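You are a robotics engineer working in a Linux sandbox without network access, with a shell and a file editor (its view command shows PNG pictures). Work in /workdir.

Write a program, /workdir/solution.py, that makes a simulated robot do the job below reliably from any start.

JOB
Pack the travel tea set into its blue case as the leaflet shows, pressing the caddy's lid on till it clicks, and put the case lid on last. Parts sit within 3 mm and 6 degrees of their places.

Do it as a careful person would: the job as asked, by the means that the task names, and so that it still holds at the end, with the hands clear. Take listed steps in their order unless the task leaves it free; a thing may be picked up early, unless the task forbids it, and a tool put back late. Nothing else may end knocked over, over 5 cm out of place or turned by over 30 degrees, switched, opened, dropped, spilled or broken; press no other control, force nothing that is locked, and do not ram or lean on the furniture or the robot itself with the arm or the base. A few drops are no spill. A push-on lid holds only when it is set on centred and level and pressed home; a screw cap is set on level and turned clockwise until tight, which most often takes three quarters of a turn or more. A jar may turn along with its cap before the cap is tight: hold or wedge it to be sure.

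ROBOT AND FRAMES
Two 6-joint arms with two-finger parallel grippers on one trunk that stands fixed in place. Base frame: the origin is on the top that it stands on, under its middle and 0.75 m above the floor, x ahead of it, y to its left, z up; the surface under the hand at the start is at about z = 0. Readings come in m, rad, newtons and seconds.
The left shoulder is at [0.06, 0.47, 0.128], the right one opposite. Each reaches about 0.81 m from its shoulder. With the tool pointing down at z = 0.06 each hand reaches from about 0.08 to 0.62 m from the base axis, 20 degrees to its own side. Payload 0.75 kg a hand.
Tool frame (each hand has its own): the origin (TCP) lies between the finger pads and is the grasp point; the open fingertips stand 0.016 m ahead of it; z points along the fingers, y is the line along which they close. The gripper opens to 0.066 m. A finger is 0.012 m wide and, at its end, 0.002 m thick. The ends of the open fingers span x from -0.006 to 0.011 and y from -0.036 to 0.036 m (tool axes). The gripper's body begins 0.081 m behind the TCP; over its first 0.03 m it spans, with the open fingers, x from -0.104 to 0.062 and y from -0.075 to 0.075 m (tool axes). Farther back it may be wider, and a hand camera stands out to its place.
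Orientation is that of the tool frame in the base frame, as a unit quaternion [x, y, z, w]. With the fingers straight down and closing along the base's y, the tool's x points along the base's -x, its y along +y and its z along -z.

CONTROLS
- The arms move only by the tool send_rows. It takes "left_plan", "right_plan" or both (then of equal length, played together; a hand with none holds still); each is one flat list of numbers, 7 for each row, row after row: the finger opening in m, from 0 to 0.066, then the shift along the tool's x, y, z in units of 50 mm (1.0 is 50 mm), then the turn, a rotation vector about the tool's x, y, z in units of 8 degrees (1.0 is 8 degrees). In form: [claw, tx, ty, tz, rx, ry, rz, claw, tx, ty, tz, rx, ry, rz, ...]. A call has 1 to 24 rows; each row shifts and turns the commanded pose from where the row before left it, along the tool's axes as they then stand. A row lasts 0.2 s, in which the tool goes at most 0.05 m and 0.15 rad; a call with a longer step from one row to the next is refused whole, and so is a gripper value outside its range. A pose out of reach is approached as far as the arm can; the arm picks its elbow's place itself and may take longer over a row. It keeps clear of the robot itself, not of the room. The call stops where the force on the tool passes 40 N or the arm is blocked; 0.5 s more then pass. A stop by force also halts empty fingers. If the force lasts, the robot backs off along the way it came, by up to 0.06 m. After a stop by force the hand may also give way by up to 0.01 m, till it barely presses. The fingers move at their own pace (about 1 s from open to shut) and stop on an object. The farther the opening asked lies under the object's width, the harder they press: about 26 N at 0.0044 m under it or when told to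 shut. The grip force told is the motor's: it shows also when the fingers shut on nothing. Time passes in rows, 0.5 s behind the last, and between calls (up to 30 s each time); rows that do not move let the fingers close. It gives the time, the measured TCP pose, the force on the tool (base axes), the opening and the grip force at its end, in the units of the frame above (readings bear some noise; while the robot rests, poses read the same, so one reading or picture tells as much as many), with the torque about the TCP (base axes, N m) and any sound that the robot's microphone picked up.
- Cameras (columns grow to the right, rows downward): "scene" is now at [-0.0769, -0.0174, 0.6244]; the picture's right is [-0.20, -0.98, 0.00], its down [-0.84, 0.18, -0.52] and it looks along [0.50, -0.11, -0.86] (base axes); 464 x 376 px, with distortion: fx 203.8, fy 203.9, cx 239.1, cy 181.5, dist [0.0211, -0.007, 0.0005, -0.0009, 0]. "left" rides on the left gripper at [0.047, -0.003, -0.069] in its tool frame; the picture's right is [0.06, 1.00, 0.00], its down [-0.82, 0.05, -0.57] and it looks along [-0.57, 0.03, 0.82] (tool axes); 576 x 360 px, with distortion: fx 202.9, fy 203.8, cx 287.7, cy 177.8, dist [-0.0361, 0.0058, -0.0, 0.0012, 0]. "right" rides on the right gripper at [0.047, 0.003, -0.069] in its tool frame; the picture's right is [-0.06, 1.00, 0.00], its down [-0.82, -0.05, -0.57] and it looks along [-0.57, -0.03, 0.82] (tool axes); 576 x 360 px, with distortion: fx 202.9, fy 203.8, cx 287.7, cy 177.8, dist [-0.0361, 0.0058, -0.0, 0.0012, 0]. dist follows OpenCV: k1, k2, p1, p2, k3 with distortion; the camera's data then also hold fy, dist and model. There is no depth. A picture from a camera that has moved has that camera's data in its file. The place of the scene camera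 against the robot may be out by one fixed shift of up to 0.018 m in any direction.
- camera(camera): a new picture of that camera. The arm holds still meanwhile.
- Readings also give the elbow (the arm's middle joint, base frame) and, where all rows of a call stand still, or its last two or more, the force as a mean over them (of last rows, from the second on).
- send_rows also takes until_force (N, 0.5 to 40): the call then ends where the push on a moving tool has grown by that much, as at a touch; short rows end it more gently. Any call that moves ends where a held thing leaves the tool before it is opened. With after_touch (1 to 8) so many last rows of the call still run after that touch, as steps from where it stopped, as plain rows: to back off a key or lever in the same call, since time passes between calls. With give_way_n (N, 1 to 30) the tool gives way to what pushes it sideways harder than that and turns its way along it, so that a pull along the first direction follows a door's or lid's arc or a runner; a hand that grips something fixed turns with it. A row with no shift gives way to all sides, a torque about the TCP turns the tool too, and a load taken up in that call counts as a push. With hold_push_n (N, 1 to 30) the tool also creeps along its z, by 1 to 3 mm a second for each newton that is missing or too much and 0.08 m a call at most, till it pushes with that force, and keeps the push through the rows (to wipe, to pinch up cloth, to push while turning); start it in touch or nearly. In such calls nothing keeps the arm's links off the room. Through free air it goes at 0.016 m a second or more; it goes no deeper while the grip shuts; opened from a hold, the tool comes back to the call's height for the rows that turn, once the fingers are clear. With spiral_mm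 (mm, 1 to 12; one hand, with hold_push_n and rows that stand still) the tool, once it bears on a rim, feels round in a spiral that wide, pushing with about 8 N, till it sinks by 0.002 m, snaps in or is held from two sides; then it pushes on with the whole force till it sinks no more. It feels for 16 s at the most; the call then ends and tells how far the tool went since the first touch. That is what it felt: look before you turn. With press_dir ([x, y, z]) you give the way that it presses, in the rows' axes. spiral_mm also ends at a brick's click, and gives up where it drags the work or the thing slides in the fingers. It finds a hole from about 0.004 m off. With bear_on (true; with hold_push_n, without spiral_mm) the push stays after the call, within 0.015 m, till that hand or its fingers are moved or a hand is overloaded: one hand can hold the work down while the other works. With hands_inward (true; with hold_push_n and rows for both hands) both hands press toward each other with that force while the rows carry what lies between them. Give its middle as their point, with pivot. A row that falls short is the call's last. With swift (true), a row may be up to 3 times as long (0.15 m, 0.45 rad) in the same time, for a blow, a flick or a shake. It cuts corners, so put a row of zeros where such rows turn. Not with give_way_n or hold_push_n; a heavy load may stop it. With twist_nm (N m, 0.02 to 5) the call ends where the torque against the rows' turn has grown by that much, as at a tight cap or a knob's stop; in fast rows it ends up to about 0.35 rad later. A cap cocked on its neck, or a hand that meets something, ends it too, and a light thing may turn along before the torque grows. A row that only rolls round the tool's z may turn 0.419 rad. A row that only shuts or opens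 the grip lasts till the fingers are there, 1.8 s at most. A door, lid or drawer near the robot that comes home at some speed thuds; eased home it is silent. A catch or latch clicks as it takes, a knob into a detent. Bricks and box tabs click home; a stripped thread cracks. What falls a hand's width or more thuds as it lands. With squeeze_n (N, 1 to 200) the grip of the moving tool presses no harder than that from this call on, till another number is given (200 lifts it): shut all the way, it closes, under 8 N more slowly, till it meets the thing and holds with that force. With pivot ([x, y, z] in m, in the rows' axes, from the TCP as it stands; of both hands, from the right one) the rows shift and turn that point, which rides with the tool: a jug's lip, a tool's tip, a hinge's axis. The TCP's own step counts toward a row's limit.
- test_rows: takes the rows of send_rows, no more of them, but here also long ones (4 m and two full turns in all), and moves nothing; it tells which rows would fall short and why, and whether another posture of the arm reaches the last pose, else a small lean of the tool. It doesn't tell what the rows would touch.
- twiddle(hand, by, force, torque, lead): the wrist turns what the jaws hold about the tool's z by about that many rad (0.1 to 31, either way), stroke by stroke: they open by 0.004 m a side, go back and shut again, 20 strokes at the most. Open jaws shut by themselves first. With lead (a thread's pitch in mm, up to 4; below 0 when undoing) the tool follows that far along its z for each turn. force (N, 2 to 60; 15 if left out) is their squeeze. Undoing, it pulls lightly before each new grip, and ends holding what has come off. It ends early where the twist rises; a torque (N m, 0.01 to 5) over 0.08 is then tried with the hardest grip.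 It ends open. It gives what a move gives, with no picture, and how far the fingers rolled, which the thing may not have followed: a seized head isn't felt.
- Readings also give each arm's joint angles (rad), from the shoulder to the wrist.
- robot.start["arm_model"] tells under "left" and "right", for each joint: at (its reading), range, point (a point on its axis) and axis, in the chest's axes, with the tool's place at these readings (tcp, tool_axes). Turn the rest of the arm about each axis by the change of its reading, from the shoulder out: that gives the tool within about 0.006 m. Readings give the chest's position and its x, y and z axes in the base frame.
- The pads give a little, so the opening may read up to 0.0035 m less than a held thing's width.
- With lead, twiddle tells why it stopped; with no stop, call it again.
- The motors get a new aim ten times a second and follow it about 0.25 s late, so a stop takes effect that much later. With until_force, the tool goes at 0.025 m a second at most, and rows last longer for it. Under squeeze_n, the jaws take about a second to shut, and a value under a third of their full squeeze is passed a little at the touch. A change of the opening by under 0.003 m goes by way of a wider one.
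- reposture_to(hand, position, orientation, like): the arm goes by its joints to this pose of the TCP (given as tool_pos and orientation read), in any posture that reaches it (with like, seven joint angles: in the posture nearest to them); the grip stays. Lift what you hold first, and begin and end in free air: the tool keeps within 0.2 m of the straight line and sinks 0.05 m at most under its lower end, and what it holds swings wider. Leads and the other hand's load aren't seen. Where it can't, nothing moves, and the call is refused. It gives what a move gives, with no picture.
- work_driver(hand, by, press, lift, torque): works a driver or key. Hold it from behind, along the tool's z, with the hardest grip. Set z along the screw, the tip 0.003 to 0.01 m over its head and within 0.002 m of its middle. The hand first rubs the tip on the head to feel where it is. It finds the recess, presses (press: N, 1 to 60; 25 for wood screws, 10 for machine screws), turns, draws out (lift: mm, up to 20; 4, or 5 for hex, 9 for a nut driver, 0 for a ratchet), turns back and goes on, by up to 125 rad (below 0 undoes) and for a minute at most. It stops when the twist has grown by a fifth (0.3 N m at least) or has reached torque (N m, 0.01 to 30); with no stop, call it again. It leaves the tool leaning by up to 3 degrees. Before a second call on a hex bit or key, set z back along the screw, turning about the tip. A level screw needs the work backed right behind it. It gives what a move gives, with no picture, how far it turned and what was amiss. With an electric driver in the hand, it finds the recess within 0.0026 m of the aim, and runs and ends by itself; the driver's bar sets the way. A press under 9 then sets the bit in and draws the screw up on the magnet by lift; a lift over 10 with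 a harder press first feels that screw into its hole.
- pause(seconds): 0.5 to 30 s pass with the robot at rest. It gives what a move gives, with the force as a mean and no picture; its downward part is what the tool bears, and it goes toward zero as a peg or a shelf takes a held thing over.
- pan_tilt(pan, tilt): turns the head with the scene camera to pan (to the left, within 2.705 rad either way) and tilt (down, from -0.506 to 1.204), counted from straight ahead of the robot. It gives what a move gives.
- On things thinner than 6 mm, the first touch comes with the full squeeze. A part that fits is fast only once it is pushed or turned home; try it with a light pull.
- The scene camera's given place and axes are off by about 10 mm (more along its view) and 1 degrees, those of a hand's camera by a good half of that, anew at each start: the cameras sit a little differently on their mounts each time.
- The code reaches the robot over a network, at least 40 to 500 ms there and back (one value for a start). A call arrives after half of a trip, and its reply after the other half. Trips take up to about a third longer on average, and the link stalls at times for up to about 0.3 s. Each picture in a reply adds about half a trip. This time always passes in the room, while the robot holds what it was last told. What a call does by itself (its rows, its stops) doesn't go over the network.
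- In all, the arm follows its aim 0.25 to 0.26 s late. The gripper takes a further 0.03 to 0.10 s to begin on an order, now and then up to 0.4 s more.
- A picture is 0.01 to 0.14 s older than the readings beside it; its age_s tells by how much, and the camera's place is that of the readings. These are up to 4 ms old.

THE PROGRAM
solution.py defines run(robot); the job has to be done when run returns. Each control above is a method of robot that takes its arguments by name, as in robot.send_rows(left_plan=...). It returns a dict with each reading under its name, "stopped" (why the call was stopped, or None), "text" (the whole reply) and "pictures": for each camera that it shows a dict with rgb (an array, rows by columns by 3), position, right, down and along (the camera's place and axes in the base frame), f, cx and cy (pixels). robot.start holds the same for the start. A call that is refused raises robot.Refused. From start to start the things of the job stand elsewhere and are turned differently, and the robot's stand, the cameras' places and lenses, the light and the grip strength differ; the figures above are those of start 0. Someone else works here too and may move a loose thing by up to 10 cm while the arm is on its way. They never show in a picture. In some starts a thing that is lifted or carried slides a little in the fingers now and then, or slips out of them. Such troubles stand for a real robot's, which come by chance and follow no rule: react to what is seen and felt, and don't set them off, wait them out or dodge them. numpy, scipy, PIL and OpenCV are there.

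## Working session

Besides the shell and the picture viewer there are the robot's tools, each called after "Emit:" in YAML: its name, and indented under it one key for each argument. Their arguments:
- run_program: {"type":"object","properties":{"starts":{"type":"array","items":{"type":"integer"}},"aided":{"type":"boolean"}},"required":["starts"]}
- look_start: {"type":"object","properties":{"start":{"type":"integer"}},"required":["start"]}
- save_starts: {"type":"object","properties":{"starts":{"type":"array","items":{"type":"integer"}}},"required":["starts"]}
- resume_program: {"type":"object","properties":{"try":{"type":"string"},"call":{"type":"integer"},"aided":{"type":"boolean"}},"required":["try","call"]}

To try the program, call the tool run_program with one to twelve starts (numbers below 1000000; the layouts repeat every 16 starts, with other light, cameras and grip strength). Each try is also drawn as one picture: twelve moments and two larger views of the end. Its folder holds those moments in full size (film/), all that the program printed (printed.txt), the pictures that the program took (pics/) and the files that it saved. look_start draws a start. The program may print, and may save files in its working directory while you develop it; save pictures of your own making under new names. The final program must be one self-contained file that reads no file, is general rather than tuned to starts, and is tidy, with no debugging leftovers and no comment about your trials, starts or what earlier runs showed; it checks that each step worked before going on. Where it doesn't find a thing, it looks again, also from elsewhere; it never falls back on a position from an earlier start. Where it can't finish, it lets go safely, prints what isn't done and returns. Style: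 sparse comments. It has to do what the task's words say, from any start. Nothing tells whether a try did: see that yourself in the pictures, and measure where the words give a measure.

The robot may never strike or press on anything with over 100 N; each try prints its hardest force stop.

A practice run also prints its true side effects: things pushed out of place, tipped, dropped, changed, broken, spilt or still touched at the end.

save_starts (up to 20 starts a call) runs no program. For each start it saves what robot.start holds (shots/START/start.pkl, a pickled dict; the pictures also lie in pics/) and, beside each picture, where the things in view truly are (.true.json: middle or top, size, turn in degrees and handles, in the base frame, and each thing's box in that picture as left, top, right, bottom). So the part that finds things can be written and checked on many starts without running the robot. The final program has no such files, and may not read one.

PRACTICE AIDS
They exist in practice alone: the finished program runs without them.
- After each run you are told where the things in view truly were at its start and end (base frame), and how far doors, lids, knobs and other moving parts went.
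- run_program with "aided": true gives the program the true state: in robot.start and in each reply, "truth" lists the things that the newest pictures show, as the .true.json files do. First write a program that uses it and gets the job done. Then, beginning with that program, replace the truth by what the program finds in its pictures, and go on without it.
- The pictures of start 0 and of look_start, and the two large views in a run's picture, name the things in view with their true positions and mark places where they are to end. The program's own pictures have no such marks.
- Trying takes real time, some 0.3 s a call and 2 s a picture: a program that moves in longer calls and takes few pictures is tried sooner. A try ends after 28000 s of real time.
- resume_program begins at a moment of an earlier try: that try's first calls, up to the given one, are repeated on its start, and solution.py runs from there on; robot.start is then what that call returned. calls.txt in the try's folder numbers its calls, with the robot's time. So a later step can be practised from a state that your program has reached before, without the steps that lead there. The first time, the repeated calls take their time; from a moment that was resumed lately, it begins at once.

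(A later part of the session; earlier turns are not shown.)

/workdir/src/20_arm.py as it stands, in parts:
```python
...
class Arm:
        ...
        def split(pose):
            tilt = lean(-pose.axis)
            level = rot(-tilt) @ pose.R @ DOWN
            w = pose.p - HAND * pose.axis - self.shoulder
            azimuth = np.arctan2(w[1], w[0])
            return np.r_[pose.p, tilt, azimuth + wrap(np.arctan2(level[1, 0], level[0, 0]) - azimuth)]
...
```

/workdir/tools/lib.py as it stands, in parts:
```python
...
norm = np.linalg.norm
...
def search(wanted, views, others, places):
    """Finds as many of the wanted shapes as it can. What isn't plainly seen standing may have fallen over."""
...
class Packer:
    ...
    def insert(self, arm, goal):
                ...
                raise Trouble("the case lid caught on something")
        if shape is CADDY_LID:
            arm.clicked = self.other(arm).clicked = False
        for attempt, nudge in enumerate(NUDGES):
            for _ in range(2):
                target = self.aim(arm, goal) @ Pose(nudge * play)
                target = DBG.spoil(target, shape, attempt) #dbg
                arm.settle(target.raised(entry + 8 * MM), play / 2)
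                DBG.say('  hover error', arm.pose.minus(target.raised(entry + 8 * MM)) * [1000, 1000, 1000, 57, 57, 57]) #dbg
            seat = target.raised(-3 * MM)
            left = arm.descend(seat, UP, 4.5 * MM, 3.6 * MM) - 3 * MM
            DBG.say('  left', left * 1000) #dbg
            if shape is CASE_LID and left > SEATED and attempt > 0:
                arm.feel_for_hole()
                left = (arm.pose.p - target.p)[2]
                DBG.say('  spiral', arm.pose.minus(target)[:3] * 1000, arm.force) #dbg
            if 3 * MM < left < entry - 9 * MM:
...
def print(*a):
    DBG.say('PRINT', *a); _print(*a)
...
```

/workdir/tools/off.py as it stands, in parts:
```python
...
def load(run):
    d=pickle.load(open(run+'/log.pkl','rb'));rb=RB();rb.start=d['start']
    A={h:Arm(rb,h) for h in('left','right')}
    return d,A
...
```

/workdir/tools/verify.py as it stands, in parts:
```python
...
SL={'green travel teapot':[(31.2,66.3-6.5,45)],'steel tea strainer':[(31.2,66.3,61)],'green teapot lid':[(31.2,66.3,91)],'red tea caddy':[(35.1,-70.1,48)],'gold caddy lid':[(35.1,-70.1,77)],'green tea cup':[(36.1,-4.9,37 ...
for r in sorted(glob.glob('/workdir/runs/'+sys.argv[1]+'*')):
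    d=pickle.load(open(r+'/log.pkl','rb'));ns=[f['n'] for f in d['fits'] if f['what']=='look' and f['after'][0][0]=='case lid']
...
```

Emit:
run_program:
  starts: [18,26,13,14,15,32,20,21]
  aided: true

```text
start 18: the program ran to its end; ended at 635 s after 389 calls; force stops 0; side effects: none; picture: runs/016_start18/film.png
truly, at the start (base frame, m): green tea cup middle [0.164, 0.033, 0.029], turned 93.0 degrees; green tea cup middle [0.145, -0.218, 0.026], turned -97.0 degrees; green tea cup middle [0.165, -0.127, 0.029], turned -168.0 degrees; green tea cup middle [0.3, 0.125, 0.029], turned -90.0 degrees; green travel teapot middle [0.385, 0.216, 0.037], turned -176.0 degrees; steel tea strainer middle [0.385, 0.125, 0.033], turned -90.0 degrees; green teapot lid middle [0.216, 0.175, 0.023], turned 135.0 degrees; red tea caddy middle [0.227, 0.062, 0.04], turned 105.0 degrees; blue case lid middle [0.3, -0.28, 0.069], turned 0.0 degrees; gold caddy lid middle [0.105, 0.153, 0.008], turned 119.0 degrees; tea set case middle [0.35, -0.04, 0.023], turned -90.0 degrees; tea set work board middle [0.3, -0.07, 0.005], turned -90.0 degrees; wooden bead middle [0.243, 0.28, 0.021], turned 10.0 degrees; wooden bead middle [0.251, 0.293, 0.021], turned 135.0 degrees; tea set leaflet middle [0.552, -0.06, 0.133], turned -90.0 degrees; wooden bead middle [0.229, 0.287, 0.021], turned -14.0 degrees
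truly, at the end (base frame, m): blue case lid middle [0.351, -0.04, 0.087], turned 90.0 degrees; case lid middle [0.234, 0.331, 0.029], turned to -0.0 degrees (shut 0.0, open 170.0); bead case middle [0.234, 0.331, 0.021], turned -117.0 degrees; upper notebook cover middle [0.287, 0.363, 0.014], turned to -0.0 degrees (shut 0.0, open 178.0); notebook middle [0.287, 0.363, 0.01], turned -72.0 degrees; lower notebook cover middle [0.286, 0.361, 0.007], turned to -0.0 degrees (shut 0.0, open 178.0); notebook middle [0.286, 0.361, 0.003], turned -73.0 degrees; scribble pad middle [0.245, -0.5, 0.004], turned -98.0 degrees; tissue roll middle [0.409, 0.482, 0.05], turned -82.0 degrees; marker cap middle [0.484, 0.414, 0.06], turned -168.0 degrees; marker cap middle [0.5, 0.42, 0.05], turned -160.0 degrees; blue jumbo whiteboard marker middle [0.489, 0.366, 0.043], turned -168.0 degrees; plastic spatula middle [0.479, 0.357, 0.033], turned -149.0 degrees; marker cap middle [0.479, 0.351, 0.017], turned -87.0 degrees; blue pocket whiteboard marker middle [0.505, 0.378, 0.039], turned -160.0 degrees; black pocket whiteboard marker middle [0.511, 0.39, 0.016], turned -89.0 degrees
truly, parts that move: case lid turns from 0 (shut) to 170 (open) degrees: -0 at the start, -0 to -0 on the way, -0 at the end; upper notebook cover turns from 0 (shut) to 178 (open) degrees: -0 at the start, -0 to -0 on the way, -0 at the end; lower notebook cover turns from 0 (shut) to 178 (open) degrees: -0 at the start, -0 to -0 on the way, -0 at the end
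The tea set is packed.
real 1288 s, cpu 85 s, 81 pictures, 308 calls, t=635

start 26: the program ran to its end; ended at 642 s after 385 calls; force stops 0; side effects: none; picture: runs/016_start26/film.png
truly, at the start (base frame, m): green tea cup middle [0.157, 0.164, 0.029], turned -66.0 degrees; green tea cup middle [0.201, 0.085, 0.029], turned -23.0 degrees; green tea cup middle [0.089, -0.131, 0.02], turned -22.0 degrees; green tea cup middle [0.29, 0.101, 0.029], turned 31.0 degrees; green travel teapot middle [0.377, 0.207, 0.036], turned -84.0 degrees; steel tea strainer middle [0.385, 0.075, 0.033], turned -90.0 degrees; green teapot lid middle [0.22, -0.01, 0.023], turned 134.0 degrees; red tea caddy middle [0.128, 0.079, 0.031], turned -71.0 degrees; blue case lid middle [0.291, -0.42, 0.069], turned -173.0 degrees; gold caddy lid middle [0.118, -0.031, 0.008], turned -143.0 degrees; tea set case middle [0.35, -0.09, 0.023], turned -90.0 degrees; tea set work board middle [0.3, -0.12, 0.005], turned -90.0 degrees; wooden bead middle [0.243, 0.23, 0.021], turned 10.0 degrees; wooden bead middle [0.251, 0.243, 0.021], turned 135.0 degrees; wooden bead middle [0.257, 0.257, 0.021], turned -100.0 degrees; wooden bead middle [0.238, 0.25, 0.021], turned 109.0 degrees
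truly, at the end (base frame, m): blue case lid middle [0.35, -0.09, 0.087], turned -90.0 degrees; case lid middle [0.234, 0.281, 0.029], turned to -0.0 degrees (shut 0.0, open 170.0); upper notebook cover middle [0.287, 0.313, 0.014], turned to -0.0 degrees (shut 0.0, open 178.0); bead case middle [0.234, 0.281, 0.021], turned -117.0 degrees; notebook middle [0.287, 0.313, 0.01], turned -72.0 degrees; wooden bead middle [0.209, 0.264, 0.021], turned 60.0 degrees; lower notebook cover middle [0.286, 0.311, 0.007], turned to -0.0 degrees (shut 0.0, open 178.0); notebook middle [0.286, 0.311, 0.003], turned -73.0 degrees; tissue roll middle [0.409, 0.432, 0.05], turned -82.0 degrees; scribble pad middle [0.245, -0.55, 0.004], turned -98.0 degrees; marker cap middle [0.484, 0.364, 0.06], turned -168.0 degrees; blue jumbo whiteboard marker middle [0.489, 0.316, 0.043], turned -168.0 degrees; plastic spatula middle [0.479, 0.307, 0.033], turned -149.0 degrees; marker cap middle [0.481, 0.32, 0.013], turned -89.0 degrees; marker cap middle [0.479, 0.301, 0.017], turned -87.0 degrees; blue pocket whiteboard marker middle [0.505, 0.328, 0.039], turned -160.0 degrees
truly, parts that move: case lid turns from 0 (shut) to 170 (open) degrees: -0 at the start, -0 to -0 on the way, -0 at the end; upper notebook cover turns from 0 (shut) to 178 (open) degrees: -0 at the start, -0 to -0 on the way, -0 at the end; lower notebook cover turns from 0 (shut) to 178 (open) degrees: -0 at the start, -0 to -0 on the way, -0 at the end
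the cup is not where it was
The tea set is packed.
real 1274 s, cpu 77 s, 82 pictures, 303 calls, t=642

start 13: the program ran to its end; ended at 582 s after 398 calls; force stops 0; side effects: none; picture: runs/016_start13/film.png
truly, at the start (base frame, m): green tea cup middle [0.215, 0.205, 0.029], turned -90.0 degrees; green tea cup middle [0.167, 0.126, 0.029], turned -5.0 degrees; green tea cup middle [0.109, -0.085, 0.02], turned -165.0 degrees; green tea cup middle [0.099, 0.081, 0.02], turned 77.0 degrees; green travel teapot middle [0.385, 0.198, 0.037], turned -90.0 degrees; steel tea strainer middle [0.189, 0.023, 0.033], turned 9.0 degrees; green teapot lid middle [0.104, 0.204, 0.014], turned 143.0 degrees; red tea caddy middle [0.219, -0.121, 0.04], turned 176.0 degrees; blue case lid middle [0.295, -0.372, 0.069], turned 43.0 degrees; gold caddy lid middle [0.262, 0.127, 0.017], turned -120.0 degrees; tea set case middle [0.35, -0.04, 0.023], turned -90.0 degrees; tea set work board middle [0.3, -0.07, 0.005], turned -90.0 degrees; tea set leaflet middle [0.552, -0.06, 0.133], turned -90.0 degrees; wooden bead middle [0.238, 0.3, 0.021], turned 109.0 degrees; wooden bead middle [0.229, 0.287, 0.021], turned -14.0 degrees; wooden bead middle [0.242, 0.314, 0.021], turned -125.0 degrees
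truly, at the end (base frame, m): blue case lid middle [0.35, -0.04, 0.087], turned 90.0 degrees; case lid middle [0.234, 0.331, 0.029], turned to -0.0 degrees (shut 0.0, open 170.0); wooden bead middle [0.2, 0.335, 0.021], turned 160.0 degrees; wooden bead middle [0.214, 0.328, 0.021], turned -175.0 degrees; wooden bead middle [0.228, 0.321, 0.021], turned -150.0 degrees; wooden bead middle [0.195, 0.321, 0.021], turned 35.0 degrees; bead case middle [0.234, 0.331, 0.021], turned -117.0 degrees; wooden bead middle [0.209, 0.314, 0.021], turned 60.0 degrees; wooden bead middle [0.223, 0.307, 0.021], turned 85.0 degrees; upper notebook cover middle [0.287, 0.363, 0.014], turned to -0.0 degrees (shut 0.0, open 178.0); wooden bead middle [0.2, 0.301, 0.021], turned -65.0 degrees; wooden bead middle [0.238, 0.3, 0.021], turned 109.0 degrees; notebook middle [0.287, 0.363, 0.01], turned -72.0 degrees; wooden bead middle [0.251, 0.293, 0.021], turned 135.0 degrees; wooden bead middle [0.229, 0.287, 0.021], turned -14.0 degrees; lower notebook cover middle [0.285, 0.361, 0.007], turned to -0.0 degrees (shut 0.0, open 178.0)
truly, parts that move: case lid turns from 0 (shut) to 170 (open) degrees: -0 at the start, -0 to -0 on the way, -0 at the end; upper notebook cover turns from 0 (shut) to 178 (open) degrees: -0 at the start, -0 to -0 on the way, -0 at the end; lower notebook cover turns from 0 (shut) to 178 (open) degrees: -0 at the start, -0 to -0 on the way, -0 at the end
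the teapot lid is not where it was
The tea set is packed.
real 1183 s, cpu 67 s, 84 pictures, 314 calls, t=582

start 14: the program ran to its end; ended at 543 s after 387 calls; force stops 0; side effects: none; picture: runs/016_start14/film.png
truly, at the start (base frame, m): green tea cup middle [0.285, 0.198, 0.029], turned 56.0 degrees; green tea cup middle [0.215, 0.125, 0.029], turned -90.0 degrees; green tea cup middle [0.228, -0.048, 0.029], turned -132.0 degrees; green tea cup middle [0.134, 0.033, 0.024], turned 123.0 degrees; green travel teapot middle [0.38, 0.222, 0.037], turned -102.0 degrees; steel tea strainer middle [0.387, 0.113, 0.033], turned 81.0 degrees; green teapot lid middle [0.126, 0.124, 0.014], turned 85.0 degrees; red tea caddy middle [0.093, -0.127, 0.031], turned -74.0 degrees; blue case lid middle [0.27, -0.304, 0.069], turned 147.0 degrees; gold caddy lid middle [0.215, -0.12, 0.017], turned -90.0 degrees; tea set case middle [0.35, -0.04, 0.023], turned -90.0 degrees; tea set work board middle [0.3, -0.07, 0.005], turned -90.0 degrees; tea set leaflet middle [0.552, -0.06, 0.133], turned -90.0 degrees; wooden bead middle [0.243, 0.28, 0.021], turned 10.0 degrees; wooden bead middle [0.251, 0.293, 0.021], turned 135.0 degrees; wooden bead middle [0.229, 0.287, 0.021], turned -14.0 degrees
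truly, at the end (base frame, m): blue case lid middle [0.349, -0.039, 0.087], turned 90.0 degrees; case lid middle [0.234, 0.331, 0.029], turned to -0.0 degrees (shut 0.0, open 170.0); wooden bead middle [0.2, 0.335, 0.021], turned 160.0 degrees; wooden bead middle [0.214, 0.328, 0.021], turned -175.0 degrees; wooden bead middle [0.195, 0.321, 0.021], turned 35.0 degrees; bead case middle [0.234, 0.331, 0.021], turned -117.0 degrees; upper notebook cover middle [0.287, 0.363, 0.014], turned to -0.0 degrees (shut 0.0, open 178.0); notebook middle [0.287, 0.363, 0.01], turned -72.0 degrees; lower notebook cover middle [0.285, 0.361, 0.007], turned to -0.0 degrees (shut 0.0, open 178.0); notebook middle [0.285, 0.361, 0.003], turned -73.0 degrees; scribble pad middle [0.245, -0.5, 0.004], turned -98.0 degrees; tissue roll middle [0.409, 0.482, 0.05], turned -82.0 degrees; marker cap middle [0.484, 0.414, 0.06], turned -168.0 degrees; blue jumbo whiteboard marker middle [0.489, 0.366, 0.043], turned -168.0 degrees; plastic spatula middle [0.479, 0.357, 0.033], turned -149.0 degrees; marker cap middle [0.479, 0.351, 0.017], turned -87.0 degrees
truly, parts that move: case lid turns from 0 (shut) to 170 (open) degrees: -0 at the start, -0 to -0 on the way, -0 at the end; upper notebook cover turns from 0 (shut) to 178 (open) degrees: -0 at the start, -0 to -0 on the way, -0 at the end; lower notebook cover turns from 0 (shut) to 178 (open) degrees: -0 at the start, -0 to -0 on the way, -0 at the end
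The tea set is packed.
real 1157 s, cpu 71 s, 81 pictures, 306 calls, t=543

start 15: the program ran to its end; ended at 1206 s after 531 calls; force stops 0; side effects: none; picture: runs/016_start15/film.png
truly, at the start (base frame, m): green tea cup middle [0.126, 0.033, 0.02], turned 29.0 degrees; green tea cup middle [0.176, 0.138, 0.029], turned -37.0 degrees; green tea cup middle [0.215, 0.045, 0.029], turned -90.0 degrees; green tea cup middle [0.298, 0.106, 0.029], turned -93.0 degrees; green travel teapot middle [0.412, 0.215, 0.037], turned -110.0 degrees; steel tea strainer middle [0.385, 0.125, 0.033], turned -90.0 degrees; green teapot lid middle [0.3, 0.205, 0.023], turned -90.0 degrees; red tea caddy middle [0.215, -0.04, 0.04], turned -90.0 degrees; blue case lid middle [0.256, -0.301, 0.069], turned 0.0 degrees; gold caddy lid middle [0.158, -0.12, 0.017], turned -44.0 degrees; tea set case middle [0.35, -0.04, 0.023], turned -90.0 degrees; tea set work board middle [0.3, -0.07, 0.005], turned -90.0 degrees; wooden bead middle [0.243, 0.28, 0.021], turned 10.0 degrees; wooden bead middle [0.251, 0.293, 0.021], turned 135.0 degrees; wooden bead middle [0.229, 0.287, 0.021], turned -14.0 degrees; tea set leaflet middle [0.552, -0.06, 0.133], turned -90.0 degrees
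truly, at the end (base frame, m): green tea cup middle [0.126, 0.033, 0.02], turned 29.0 degrees; green tea cup middle [0.176, 0.138, 0.029], turned -37.0 degrees; green tea cup middle [0.215, 0.045, 0.029], turned -90.0 degrees; green tea cup middle [0.298, 0.106, 0.029], turned -93.0 degrees; green travel teapot middle [0.397, 0.122, 0.084], turned -96.0 degrees; steel tea strainer middle [0.386, 0.118, 0.033], turned -83.0 degrees; green teapot lid middle [0.3, 0.205, 0.023], turned -90.0 degrees; red tea caddy middle [0.215, -0.04, 0.04], turned -90.0 degrees; blue case lid middle [0.256, -0.301, 0.069], turned 0.0 degrees; gold caddy lid middle [0.158, -0.12, 0.017], turned -44.0 degrees; case lid middle [0.234, 0.331, 0.029], turned to -0.0 degrees (shut 0.0, open 170.0); wooden bead middle [0.195, 0.321, 0.021], turned 35.0 degrees; bead case middle [0.234, 0.331, 0.021], turned -117.0 degrees; wooden bead middle [0.186, 0.308, 0.021], turned -90.0 degrees; wooden bead middle [0.238, 0.3, 0.021], turned 109.0 degrees; wooden bead middle [0.257, 0.307, 0.021], turned -100.0 degrees
truly, parts that move: case lid turns from 0 (shut) to 170 (open) degrees: -0 at the start, -0 to -0 on the way, -0 at the end; upper notebook cover turns from 0 (shut) to 178 (open) degrees: -0 at the start, -0 to -0 on the way, -0 at the end
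the teapot slipped out of the fingers
the teapot is not to be found
the teapot is not to be found
the teapot is not to be found
the teapot is not to be found
the teapot is not to be found
the teapot is not to be found
the teapot is not to be found
the teapot is not to be found
the teapot is not to be found
the teapot is not to be found
the teapot is not to be found
the teapot is not to be found
the teapot is not to be found
Not packed: teapot, strainer, teapot lid, cup, cup, cup, cup, caddy, caddy lid, case lid
real 2175 s, cpu 365 s, 225 pictures, 306 calls, t=1206

start 32: the program ran to its end; ended at 696 s after 399 calls; force stops 0; side effects: none; picture: runs/016_start32/film.png
truly, at the start (base frame, m): green tea cup middle [0.225, 0.119, 0.029], turned -165.0 degrees; green tea cup middle [0.095, 0.165, 0.02], turned 20.0 degrees; green tea cup middle [0.162, 0.027, 0.029], turned 161.0 degrees; green tea cup middle [0.378, 0.29, 0.02], turned 39.0 degrees; green travel teapot middle [0.385, 0.198, 0.037], turned -90.0 degrees; steel tea strainer middle [0.385, 0.125, 0.033], turned -90.0 degrees; green teapot lid middle [0.3, 0.205, 0.023], turned -90.0 degrees; red tea caddy middle [0.413, -0.193, 0.04], turned 172.0 degrees; blue case lid middle [0.255, -0.351, 0.069], turned 149.0 degrees; gold caddy lid middle [0.212, -0.078, 0.017], turned -132.0 degrees; tea set case middle [0.35, -0.04, 0.023], turned -90.0 degrees; tea set work board middle [0.3, -0.07, 0.005], turned -90.0 degrees; blue jumbo whiteboard marker middle [0.489, 0.366, 0.043], turned -168.0 degrees; plastic spatula middle [0.479, 0.357, 0.033], turned -149.0 degrees; marker cap middle [0.531, 0.328, 0.045], turned -16.0 degrees; case lid middle [0.234, 0.331,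 0.029], turned to -0.0 degrees (shut 0.0, open 170.0)
truly, at the end (base frame, m): blue case lid middle [0.35, -0.04, 0.087], turned 90.0 degrees; case lid middle [0.234, 0.331, 0.029], turned to -0.0 degrees (shut 0.0, open 170.0); bead case middle [0.234, 0.331, 0.021], turned -117.0 degrees; upper notebook cover middle [0.287, 0.364, 0.014], turned to -0.0 degrees (shut 0.0, open 178.0); notebook middle [0.287, 0.364, 0.01], turned -72.0 degrees; lower notebook cover middle [0.285, 0.362, 0.007], turned to -0.0 degrees (shut 0.0, open 178.0); notebook middle [0.285, 0.362, 0.003], turned -73.0 degrees; scribble pad middle [0.245, -0.5, 0.004], turned -98.0 degrees; tissue roll middle [0.409, 0.482, 0.05], turned -82.0 degrees; marker cap middle [0.484, 0.414, 0.06], turned -168.0 degrees; blue jumbo whiteboard marker middle [0.489, 0.366, 0.043], turned -168.0 degrees; plastic spatula middle [0.479, 0.357, 0.033], turned -149.0 degrees; marker cap middle [0.479, 0.351, 0.017], turned -87.0 degrees; marker cap middle [0.481, 0.37, 0.013], turned -89.0 degrees; blue pocket whiteboard marker middle [0.505, 0.378, 0.039], turned -160.0 degrees; black pocket whiteboard marker middle [0.511, 0.39, 0.016], turned -89.0 degrees
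truly, parts that move: case lid turns from 0 (shut) to 170 (open) degrees: -0 at the start, -0 to -0 on the way, -0 at the end; upper notebook cover turns from 0 (shut) to 178 (open) degrees: -0 at the start, -0 to -0 on the way, -0 at the end; lower notebook cover turns from 0 (shut) to 178 (open) degrees: -0 at the start, -0 to -0 on the way, -0 at the end; binder clip lever turns from 0 (shut) to 38 (open) degrees: -0 at the start, -0 to -0 on the way, -0 at the end
The tea set is packed.
real 1400 s, cpu 67 s, 80 pictures, 319 calls, t=696

start 20: the program ran to its end; ended at 711 s after 419 calls; force stops 0; side effects: none; picture: runs/016_start20/film.png
truly, at the start (base frame, m): green tea cup middle [0.315, 0.119, 0.029], turned 88.0 degrees; green tea cup middle [0.215, 0.125, 0.029], turned -90.0 degrees; green tea cup middle [0.223, 0.024, 0.029], turned 83.0 degrees; green tea cup middle [0.278, 0.182, 0.029], turned -16.0 degrees; green travel teapot middle [0.398, 0.239, 0.037], turned 2.0 degrees; steel tea strainer middle [0.378, 0.157, 0.033], turned 176.0 degrees; green teapot lid middle [0.138, 0.155, 0.018], turned -72.0 degrees; red tea caddy middle [0.202, -0.108, 0.04], turned -74.0 degrees; blue case lid middle [0.256, -0.358, 0.069], turned 121.0 degrees; gold caddy lid middle [0.083, -0.092, 0.008], turned -88.0 degrees; tea set case middle [0.35, -0.04, 0.023], turned -90.0 degrees; tea set work board middle [0.3, -0.07, 0.005], turned -90.0 degrees; wooden bead middle [0.243, 0.28, 0.021], turned 10.0 degrees; wooden bead middle [0.251, 0.293, 0.021], turned 135.0 degrees; wooden bead middle [0.229, 0.287, 0.021], turned -14.0 degrees; wooden bead middle [0.257, 0.307, 0.021], turned -100.0 degrees
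truly, at the end (base frame, m): blue case lid middle [0.348, -0.041, 0.087], turned -91.0 degrees; case lid middle [0.234, 0.331, 0.029], turned to -0.0 degrees (shut 0.0, open 170.0); wooden bead middle [0.2, 0.335, 0.021], turned 160.0 degrees; wooden bead middle [0.214, 0.328, 0.021], turned -175.0 degrees; wooden bead middle [0.195, 0.321, 0.021], turned 35.0 degrees; bead case middle [0.234, 0.331, 0.021], turned -117.0 degrees; wooden bead middle [0.186, 0.308, 0.021], turned -90.0 degrees; wooden bead middle [0.2, 0.301, 0.021], turned -65.0 degrees; upper notebook cover middle [0.287, 0.363, 0.014], turned to -0.0 degrees (shut 0.0, open 178.0); wooden bead middle [0.238, 0.3, 0.021], turned 109.0 degrees; notebook middle [0.287, 0.363, 0.01], turned -72.0 degrees; lower notebook cover middle [0.286, 0.361, 0.007], turned to -0.0 degrees (shut 0.0, open 178.0); notebook middle [0.286, 0.361, 0.003], turned -73.0 degrees; scribble pad middle [0.245, -0.5, 0.004], turned -98.0 degrees; tissue roll middle [0.409, 0.482, 0.05], turned -82.0 degrees; marker cap middle [0.484, 0.414, 0.06], turned -168.0 degrees
truly, parts that move: case lid turns from 0 (shut) to 170 (open) degrees: -0 at the start, -0 to -0 on the way, -0 at the end; upper notebook cover turns from 0 (shut) to 178 (open) degrees: -0 at the start, -0 to -0 on the way, -0 at the end; lower notebook cover turns from 0 (shut) to 178 (open) degrees: -0 at the start, -0 to -0 on the way, -0 at the end
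the strainer is not where it was
The tea set is packed.
real 1380 s, cpu 82 s, 84 pictures, 335 calls, t=711

start 21: the program ran to its end; ended at 626 s after 513 calls; force stops 0; side effects: none; picture: runs/016_start21/film.png
truly, at the start (base frame, m): green tea cup middle [0.269, 0.261, 0.029], turned -95.0 degrees; green tea cup middle [0.268, 0.188, 0.029], turned 159.0 degrees; green tea cup middle [0.166, 0.119, 0.029], turned -135.0 degrees; green tea cup middle [0.136, 0.255, 0.024], turned 44.0 degrees; green travel teapot middle [0.385, 0.248, 0.037], turned -90.0 degrees; steel tea strainer middle [0.385, 0.175, 0.033], turned -90.0 degrees; green teapot lid middle [0.141, 0.035, 0.019], turned -123.0 degrees; red tea caddy middle [0.407, -0.191, 0.04], turned -128.0 degrees; blue case lid middle [0.214, -0.191, 0.069], turned 0.0 degrees; gold caddy lid middle [0.125, -0.06, 0.008], turned -166.0 degrees; tea set case middle [0.35, 0.01, 0.023], turned -90.0 degrees; tea set work board middle [0.3, -0.02, 0.005], turned -90.0 degrees; wooden bead middle [0.243, 0.33, 0.021], turned 10.0 degrees; wooden bead middle [0.251, 0.343, 0.021], turned 135.0 degrees; wooden bead middle [0.257, 0.357, 0.021], turned -100.0 degrees; wooden bead middle [0.229, 0.337, 0.021], turned -14.0 degrees
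truly, at the end (base frame, m): blue case lid middle [0.351, 0.01, 0.087], turned 90.0 degrees; case lid middle [0.234, 0.381, 0.029], turned to -0.0 degrees (shut 0.0, open 170.0); bead case middle [0.234, 0.381, 0.021], turned -117.0 degrees; wooden bead middle [0.238, 0.35, 0.021], turned 109.0 degrees; wooden bead middle [0.229, 0.337, 0.021], turned -14.0 degrees; wooden bead middle [0.243, 0.33, 0.021], turned 10.0 degrees; upper notebook cover middle [0.287, 0.413, 0.014], turned to -0.0 degrees (shut 0.0, open 178.0); notebook middle [0.287, 0.413, 0.01], turned -72.0 degrees; scribble pad middle [0.245, -0.45, 0.004], turned -98.0 degrees; lower notebook cover middle [0.285, 0.411, 0.007], turned to -0.0 degrees (shut 0.0, open 178.0); notebook middle [0.285, 0.411, 0.003], turned -73.0 degrees; tissue roll middle [0.409, 0.532, 0.05], turned -82.0 degrees; marker cap middle [0.484, 0.464, 0.06], turned -168.0 degrees; plastic spatula middle [0.479, 0.407, 0.033], turned -149.0 degrees; blue jumbo whiteboard marker middle [0.489, 0.416, 0.043], turned -168.0 degrees; marker cap middle [0.479, 0.401, 0.017], turned -87.0 degrees
truly, parts that move: case lid turns from 0 (shut) to 170 (open) degrees: -0 at the start, -0 to -0 on the way, -0 at the end; upper notebook cover turns from 0 (shut) to 178 (open) degrees: -0 at the start, -0 to -0 on the way, -0 at the end; lower notebook cover turns from 0 (shut) to 178 (open) degrees: -0 at the start, -0 to -0 on the way, -0 at the end
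the caddy does not sit right
the caddy does not sit right
the caddy does not sit right
The tea set is packed.
real 1379 s, cpu 85 s, 102 pictures, 411 calls, t=626
```

```bash
cd /workdir && cat > tools/ins.py <<'EOF'
# ins.py prefix [shape]: one line per insertion attempt
import sys,glob,re
for r in sorted(glob.glob('/workdir/runs/'+sys.argv[1]+'*')):
    try: L=open(r+'/debug.txt').read().split('\n')
    except: continue
    plan=None;hov=None;downs=[];held=False;out=[]
    for l in L:
        if 'PLAN' in l: plan=re.sub(r'at \[.*\] ','',l[10:]).replace('cost ','c').replace('pitch ','p').replace('direct','').replace('tilt ','t').replace('yaw ','');held=False;first=True
        if 'hover error' in l: hov=l.split('error')[1];downs=[]
        m=re.search(r'down (\S+) \[(.*?)\]',l)
        if m: downs.append((float(m[1]),*map(float,m[2].split())))
        if re.search(r'  left ',l) and (len(sys.argv)<3 or re.match(sys.argv[2],plan)):
            L_=float(l.split()[-1])
            if len(sys.argv)>2 or L_>5:
                print(r.split('start')[1].rjust(3),l[:4],plan.ljust(36),' '.join('%.0f:%.1f,%.1f,%+.1f'%(p-3,x,y,z-p) for p,x,y,z in downs[:5]),'L',L_)
            out.append(plan.split(' t')[0][:8].replace(' ','')+':%.1f'%L_)
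    if len(sys.argv)<3: print('   ',r[-9:],*out)
EOF
python3 tools/ins.py 016
```

```text
 13  258 cup t0 right c1.4 p0 120->120        18:-1.4,-1.7,-0.3 14:1.0,1.0,+2.3 11:1.3,0.4,+3.5 L 14.29
    6_start13 teapot:-0.7 strainer:-1.1 teapotl:-0.6 cup:14.3 cup:-2.1 cup:0.1 cup:0.6 cup:-0.0 caddy:-0.7 caddyli:1.2 caselid:-1.1
    6_start14 teapot:0.1 strainer:0.2 teapotl:-0.1 cup:-0.4 cup:-0.9 cup:-0.2 cup:-0.5 caddy:-1.5 caddyli:3.1 caselid:-1.1
    6_start15
    6_start18 teapot:-0.1 strainer:0.7 teapotl:-1.0 cup:0.0 cup:-0.5 cup:-0.4 cup:0.3 caddy:0.9 caddyli:1.3 caselid:-0.8
 20  478 cup t0 right c3.6 p-18 75->90        20:-0.7,0.5,-0.2 16:0.8,0.9,-0.1 13:0.8,0.6,+1.4 10:1.0,0.5,+4.4 L 14.44
    6_start20 teapot:0.1 strainer:-1.0 teapotl:-0.3 cup:-0.3 cup:-0.3 cup:0.3 cup:14.4 cup:0.2 caddy:-0.3 caddyli:0.8 caselid:-1.6
 21  345 cup t0 left c2.1 p-9 -60->-60        20:0.3,1.5,-0.8 16:0.0,-1.4,+1.9 13:0.5,-1.7,+3.1 10:0.9,-1.7,+5.2 L 14.92
 21  356 cup t0 left c2.1 p-9 -60->-60        18:-1.1,-0.1,-0.1 14:1.1,0.0,+1.9 11:1.1,-0.3,+2.2 7:0.9,-0.1,+2.0 4:1.0,-0.6,+3.3 L 7.23
 21  396 caddy t0 right c0.0 p0 -83->-45      20:0.5,-0.9,-0.9 16:-0.7,0.5,+1.9 13:0.1,0.4,+4.4 L 16.98
    6_start21 teapot:-0.9 strainer:0.1 teapotl:1.5 cup:-0.0 cup:-0.3 cup:-0.3 cup:14.9 cup:7.2 caddy:17.0 caddy:-1.4 caddy:-1.0 caddy:-2.1 caddy:-1.0 caddyli:0.2 caselid:-0.6
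    6_start26 teapot:-0.4 strainer:1.2 teapotl:-1.2 cup:-0.5 cup:0.5 cup:-0.3 cup:-0.3 caddy:-0.5 caddyli:1.0 caselid:-0.9
 32  153 teapot t0 left c0.6 p0 44->45        21:0.8,1.7,-2.4 16:0.4,0.6,+0.7 13:0.2,-1.4,+2.8 10:-0.5,-1.2,+1.7 6:0.4,-1.1,+2.3 L 6.58
    6_start32 teapot:6.6 strainer:0.0 teapotl:-0.2 cup:0.2 cup:-0.6 cup:3.9 cup:0.4 caddy:-1.5 caddyli:-0.2 caselid:-0.5
```

```bash
cd /workdir && cat > tools/verify.py <<'EOF'
# verify.py prefix: true places of the packed parts before the case lid is fetched (aided runs)
import sys,glob,pickle,numpy as np
SL={'green travel teapot':[(31.2,66.3-6.5,45)],'steel tea strainer':[(31.2,66.3,61)],'green teapot lid':[(31.2,66.3,91)],'red tea caddy':[(35.1,-70.1,48)],'gold caddy lid':[(35.1,-70.1,77)],'green tea cup':[(36.1,-4.9,37),(-37.1,66.3,37),(-37.1,-2.9,37),(-37.1,-70.1,37)]}
for r in sorted(glob.glob('/workdir/runs/'+sys.argv[1]+'*')):
    d=pickle.load(open(r+'/log.pkl','rb'));ns=[f['n'] for f in d['fits'] if f['what']=='look' and f['after'][0][0]=='case lid']
    if not ns: continue
    last={};case=None
    for e in d['log'][:ns[0]][-8:]:
        for t in e['truth'] or []:
            if t['name']=='tea set case': case=t
    for e in d['log'][:ns[0]][-4:]:
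        for t in e['truth'] or []:
            if t['name'] in SL:
                p=(np.array(t['centre'])-[*case['centre'][:2],0])*1000
                k=min(range(len(SL[t['name']])),key=lambda k:np.linalg.norm(p-SL[t['name']][k]))
                last[t['name'],k]=(p-SL[t['name']][k],t['tilt'],t['yaw'])
    print(r[-12:],'case',case['yaw'],' '.join('%s(%.0f,%.0f,%.0f%s%s)'%(n.split()[-1][:4],*v[0],' t%d'%v[1] if v[1] else '',' y%d'%v[2] if n[-3:] in('pot','ddy') else '') for (n,k),v in sorted(last.items())))
EOF
python3 tools/verify.py 016; grep -E "seated|level|set caddy|PRINT|PLAN caddy|hand caddy s" runs/016_start21/debug.txt | sed -n '/PLAN caddy at/,$p' | cut -c1-150 | head -50; sed -n '1,40p' runs/016_start15/debug.txt | cut -c1-170
```

```text
/016_start13 case -90.0 lid(1,-1,0) cup(-0,1,0) cup(0,-0,0) cup(0,-1,0) cup(0,0,0) lid(1,-0,0) teap(1,-1,0 y-89) cadd(1,-1,0 y-91) stra(2,-1,0)
/016_start14 case -90.0 lid(-0,1,0) cup(1,-0,0) cup(0,-0,0) cup(0,-1,0) cup(1,0,0) lid(-0,-0,0) teap(-0,-1,0 y-89) cadd(-0,1,0 y-91) stra(1,-1,0)
/016_start18 case -90.0 lid(1,1,0) cup(1,-0,0) cup(1,-1,0) cup(1,1,0) cup(1,1,0) lid(-0,-0,0) teap(1,0,0 y-89) cadd(1,1,0 y-93) stra(-0,-0,0)
/016_start20 case -91.0 lid(-2,0,0) cup(-0,-1,0) cup(2,2,0) cup(1,2,0) cup(0,1,0) lid(3,-0,0) teap(2,-1,0 y-91) cadd(-2,0,0 y-91) stra(3,-1,0)
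/016_start21 case -90.0 lid(1,1,0) cup(1,-0,0) cup(-1,-0,0) cup(0,-0,0) cup(0,-1,0) lid(1,3,0) teap(1,1,0 y-90) cadd(1,1,0 y-92) stra(1,2,0)
/016_start26 case -90.0 lid(1,0,0) cup(-0,-0,0) cup(1,-1,0) cup(1,-1,0) cup(-1,0,0) lid(-0,-0,0) teap(-1,-1,0 y-88) cadd(1,0,0 y-91) stra(-0,-0,0)
/016_start32 case -90.0 lid(1,0,0) cup(-0,-0,0) cup(0,-1,0) cup(0,-1,0) cup(0,1,0) lid(1,-1,0) teap(1,-2,0 y-89) cadd(1,0,0 y-92) stra(1,-1,0)
 362 PLAN caddy at [ 405.9 -191.5    9.0] tilt 0 right cost 0.0 pitch 0 yaw -83->-45 direct
 382   #60 hand caddy s=0.63 n=0 [0.3 0.1 1.5] [-0.1 -0.2 -1.0] [2.7 0.3 4.3]
 384   #61 hand caddy s=0.61 n=0 [ 0.1 -0.1 -0.4] [ 0.1 -0.2  0.0] [2.5 0.3 4.7]
 388   #62 hand caddy s=0.63 n=0 [-0.0 -0.0  0.0] [-0.0  0.1  0.0] [2.5 0.2 4.7]
 398   #63 hand caddy s=0.63 n=0 [-0.0  0.1  0.0] [0.0 0.1 0.0] [2.5 0.3 4.6]
 399   #64 hand caddy s=0.65 n=0 [-0.0 -0.0  0.0] [-0.0 -0.0  0.0] [2.6 0.3 4.6]
 412   level 0.49 1.02
 412   #65 set caddy s=0.49 n=0 [ 1.3 -0.7 -1.9] [ 0.7  1.1 -0.0]
 412   seated [ 1.7 -0.8 -3.4] 1.03 0.11
 412 PRINT the caddy does not sit right
 412 PLAN caddy at [384.7 -60.5  14.0] tilt 0 right cost 0.0 pitch 0 yaw 60->60 direct
 432   #68 hand caddy s=0.48 n=0 [-0.4  0.0  1.6] [-0.3  0.6 -2.0] [2.8 0.3 5.2]
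 433   #69 hand caddy s=0.56 n=0 [0.2 0.2 0.1] [ 0.4 -0.6 -0.0] [2.7 0.2 5.1]
 435   #70 hand caddy s=0.54 n=0 [ 0.1  0.0 -0.1] [ 0.0 -0.1 -1.0] [2.7 0.2 5.2]
 452   level 0.55 0.95
 452   #71 set caddy s=0.55 n=73 [ 0.8  0.1 -1.9] [1.1 1.1 0.0]
 452   seated [ 0.8  0.8 -3.3] 1.17 0.03
 452 PRINT the caddy does not sit right
 452 PLAN caddy at [384.1 -59.7  14.1] tilt 0 right cost 0.6 pitch 0 yaw 120->120 direct
 467   #74 hand caddy s=0.68 n=57 [ 0.1 -0.8  1.4] [-0.1  0.1 -0.0] [2.1 0.3 2.8]
 468   #75 hand caddy s=0.62 n=52 [ 0.0 -0.0  0.0] [ 0.0 -0.1 -0.0] [2.2 0.3 2.8]
 470   #76 hand caddy s=0.64 n=54 [-0.0 -0.0  0.0] [ 0.0  0.1 -0.0] [2.1 0.3 2.8]
 483   level 0.48 0.95
 483   #77 set caddy s=0.48 n=62 [ 0.3  0.1 -0.9] [ 0.4  0.5 -0.0]
 483   seated [ 0.7 -0.5 -4.4] 0.91 0.08
 483 PRINT the caddy does not sit right
 483 PLAN caddy at [383.9 -61.3  13.0] tilt 0 right cost 1.0 pitch 0 yaw -90->-90 direct
 505   #80 hand caddy s=0.66 n=0 [0.3 0.3 1.3] [-0.1 -0.1  1.0] [3.2 0.3 6.6]
 507   #81 hand caddy s=0.64 n=0 [ 0.0 -0.0 -0.1] [ 0.1 -0.0 -0.0] [3.2 0.3 6.7]
 509   #82 hand caddy s=0.62 n=0 [ 0.0 -0.0  0.0] [-0.0  0.0 -0.0] [3.2 0.3 6.7]
 524   level 0.55 1.01
 524   #83 set caddy s=0.55 n=0 [-1.2 -0.8 -1.6] [ 1.2 -0.1  0.0]
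 524   seated [ 0.4 -0.8 -2.8] 0.79 0.11
 524 PLAN caddy lid at [122.2 -59.5  -0.7] tilt 0 right cost 8.2 pitch -8 yaw -45->-45 direct
 559   level 0.39 0.85
 559   #89 set caddy lid s=0.39 n=30 [ 0.9 -0.8 -1.5] [1.3 0.3 0.0]
 559   seated [ 2.2  0.0 -2.1] 1.38 0.00
 618   level 0.53 1.01
 618   seated [ 0.4  0.1 -1.3] 0.33 0.00
 626 PRINT The tea set is packed.
 626 PRINT real 1379 s, cpu 85 s, 102 pictures, 411 calls, t=626
  15 calibrated 4 0.47
  45 calibrated 10 0.83
  68 calibrated 13 1.41
  68   discover cup:0.59 cup:0.56 cup:0.56 caddy:0.53 caddy lid:0.49 cup:0.45 teapot:0.44 teapot lid:0.43 strainer:0.41
  68 checkpoint 32 teapot
  68 PLAN teapot at [416.5 222.3   9.4] tilt 0 left cost 0.6 pitch 0 yaw 54->75 direct
 101   #14 look teapot s=0.60 n=95 [-0.3  0.2  0.1] [ 0.2 -0.0  1.0]
 102   #15 look teapot s=0.62 n=191 [ 0.1  0.3 -0.0] [ 0.3 -0.3 -0.0]
 104    free [ 0.6 -0.6 29.1] [ 2.0 -0.1  1.5]
 106    down 21.83 [-0.8 -0.8 22.2] [-0.3 -1.1  3.4]
 107    down 14.55 [ 0.3  0.6 14.6] [ 0.8 -1.3  2.0]
 108    down 7.28 [ 0.6 -0.2  7.0] [ 1.3 -0.2  2.9]
 109    down 0.00 [-0.9  0.6 -0.3] [0.7 0.2 2.6]
 111   grasp error [-1.1  0.8 -1.1] width 55.70 32.50
 112   #16 hand teapot s=0.49 n=60 [-0.3 -0.2  0.7] [-0.1 -0.2 -0.8] [2.9 0.2 6.2]
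 115    TEXT stopped in row 12 (left hand): the held thing left the tool; the commanded pose is now the measured one
 115 PRINT the teapot slipped out of the fingers
 120 checkpoint 48 teapot
 134   discover
 166   discover
 193   discover
 193 PRINT the teapot is not to be found
 193 checkpoint 85 teapot
 215   discover
 246   discover
 274   discover
 274 PRINT the teapot is not to be found
 274 checkpoint 122 teapot
 298   discover
 329   discover
 358   discover
 358 PRINT the teapot is not to be found
 358 checkpoint 159 teapot
 382   discover
 413   discover
 441   discover
 441 PRINT the teapot is not to be found
 441 checkpoint 196 teapot
 465   discover
 497   discover
```

```bash
cd /workdir && ls && wc -l src/*.py
```

```text
pics
runs
shots
solution.py
src
src_015
start0
tools
v
  190 src/10_geom.py
  233 src/20_arm.py
  237 src/30_shapes.py
   86 src/40_vision.py
  246 src/45_search.py
   82 src/50_calib.py
  149 src/60_plan.py
  150 src/65_table.py
  469 src/70_task.py
 1842 total
```

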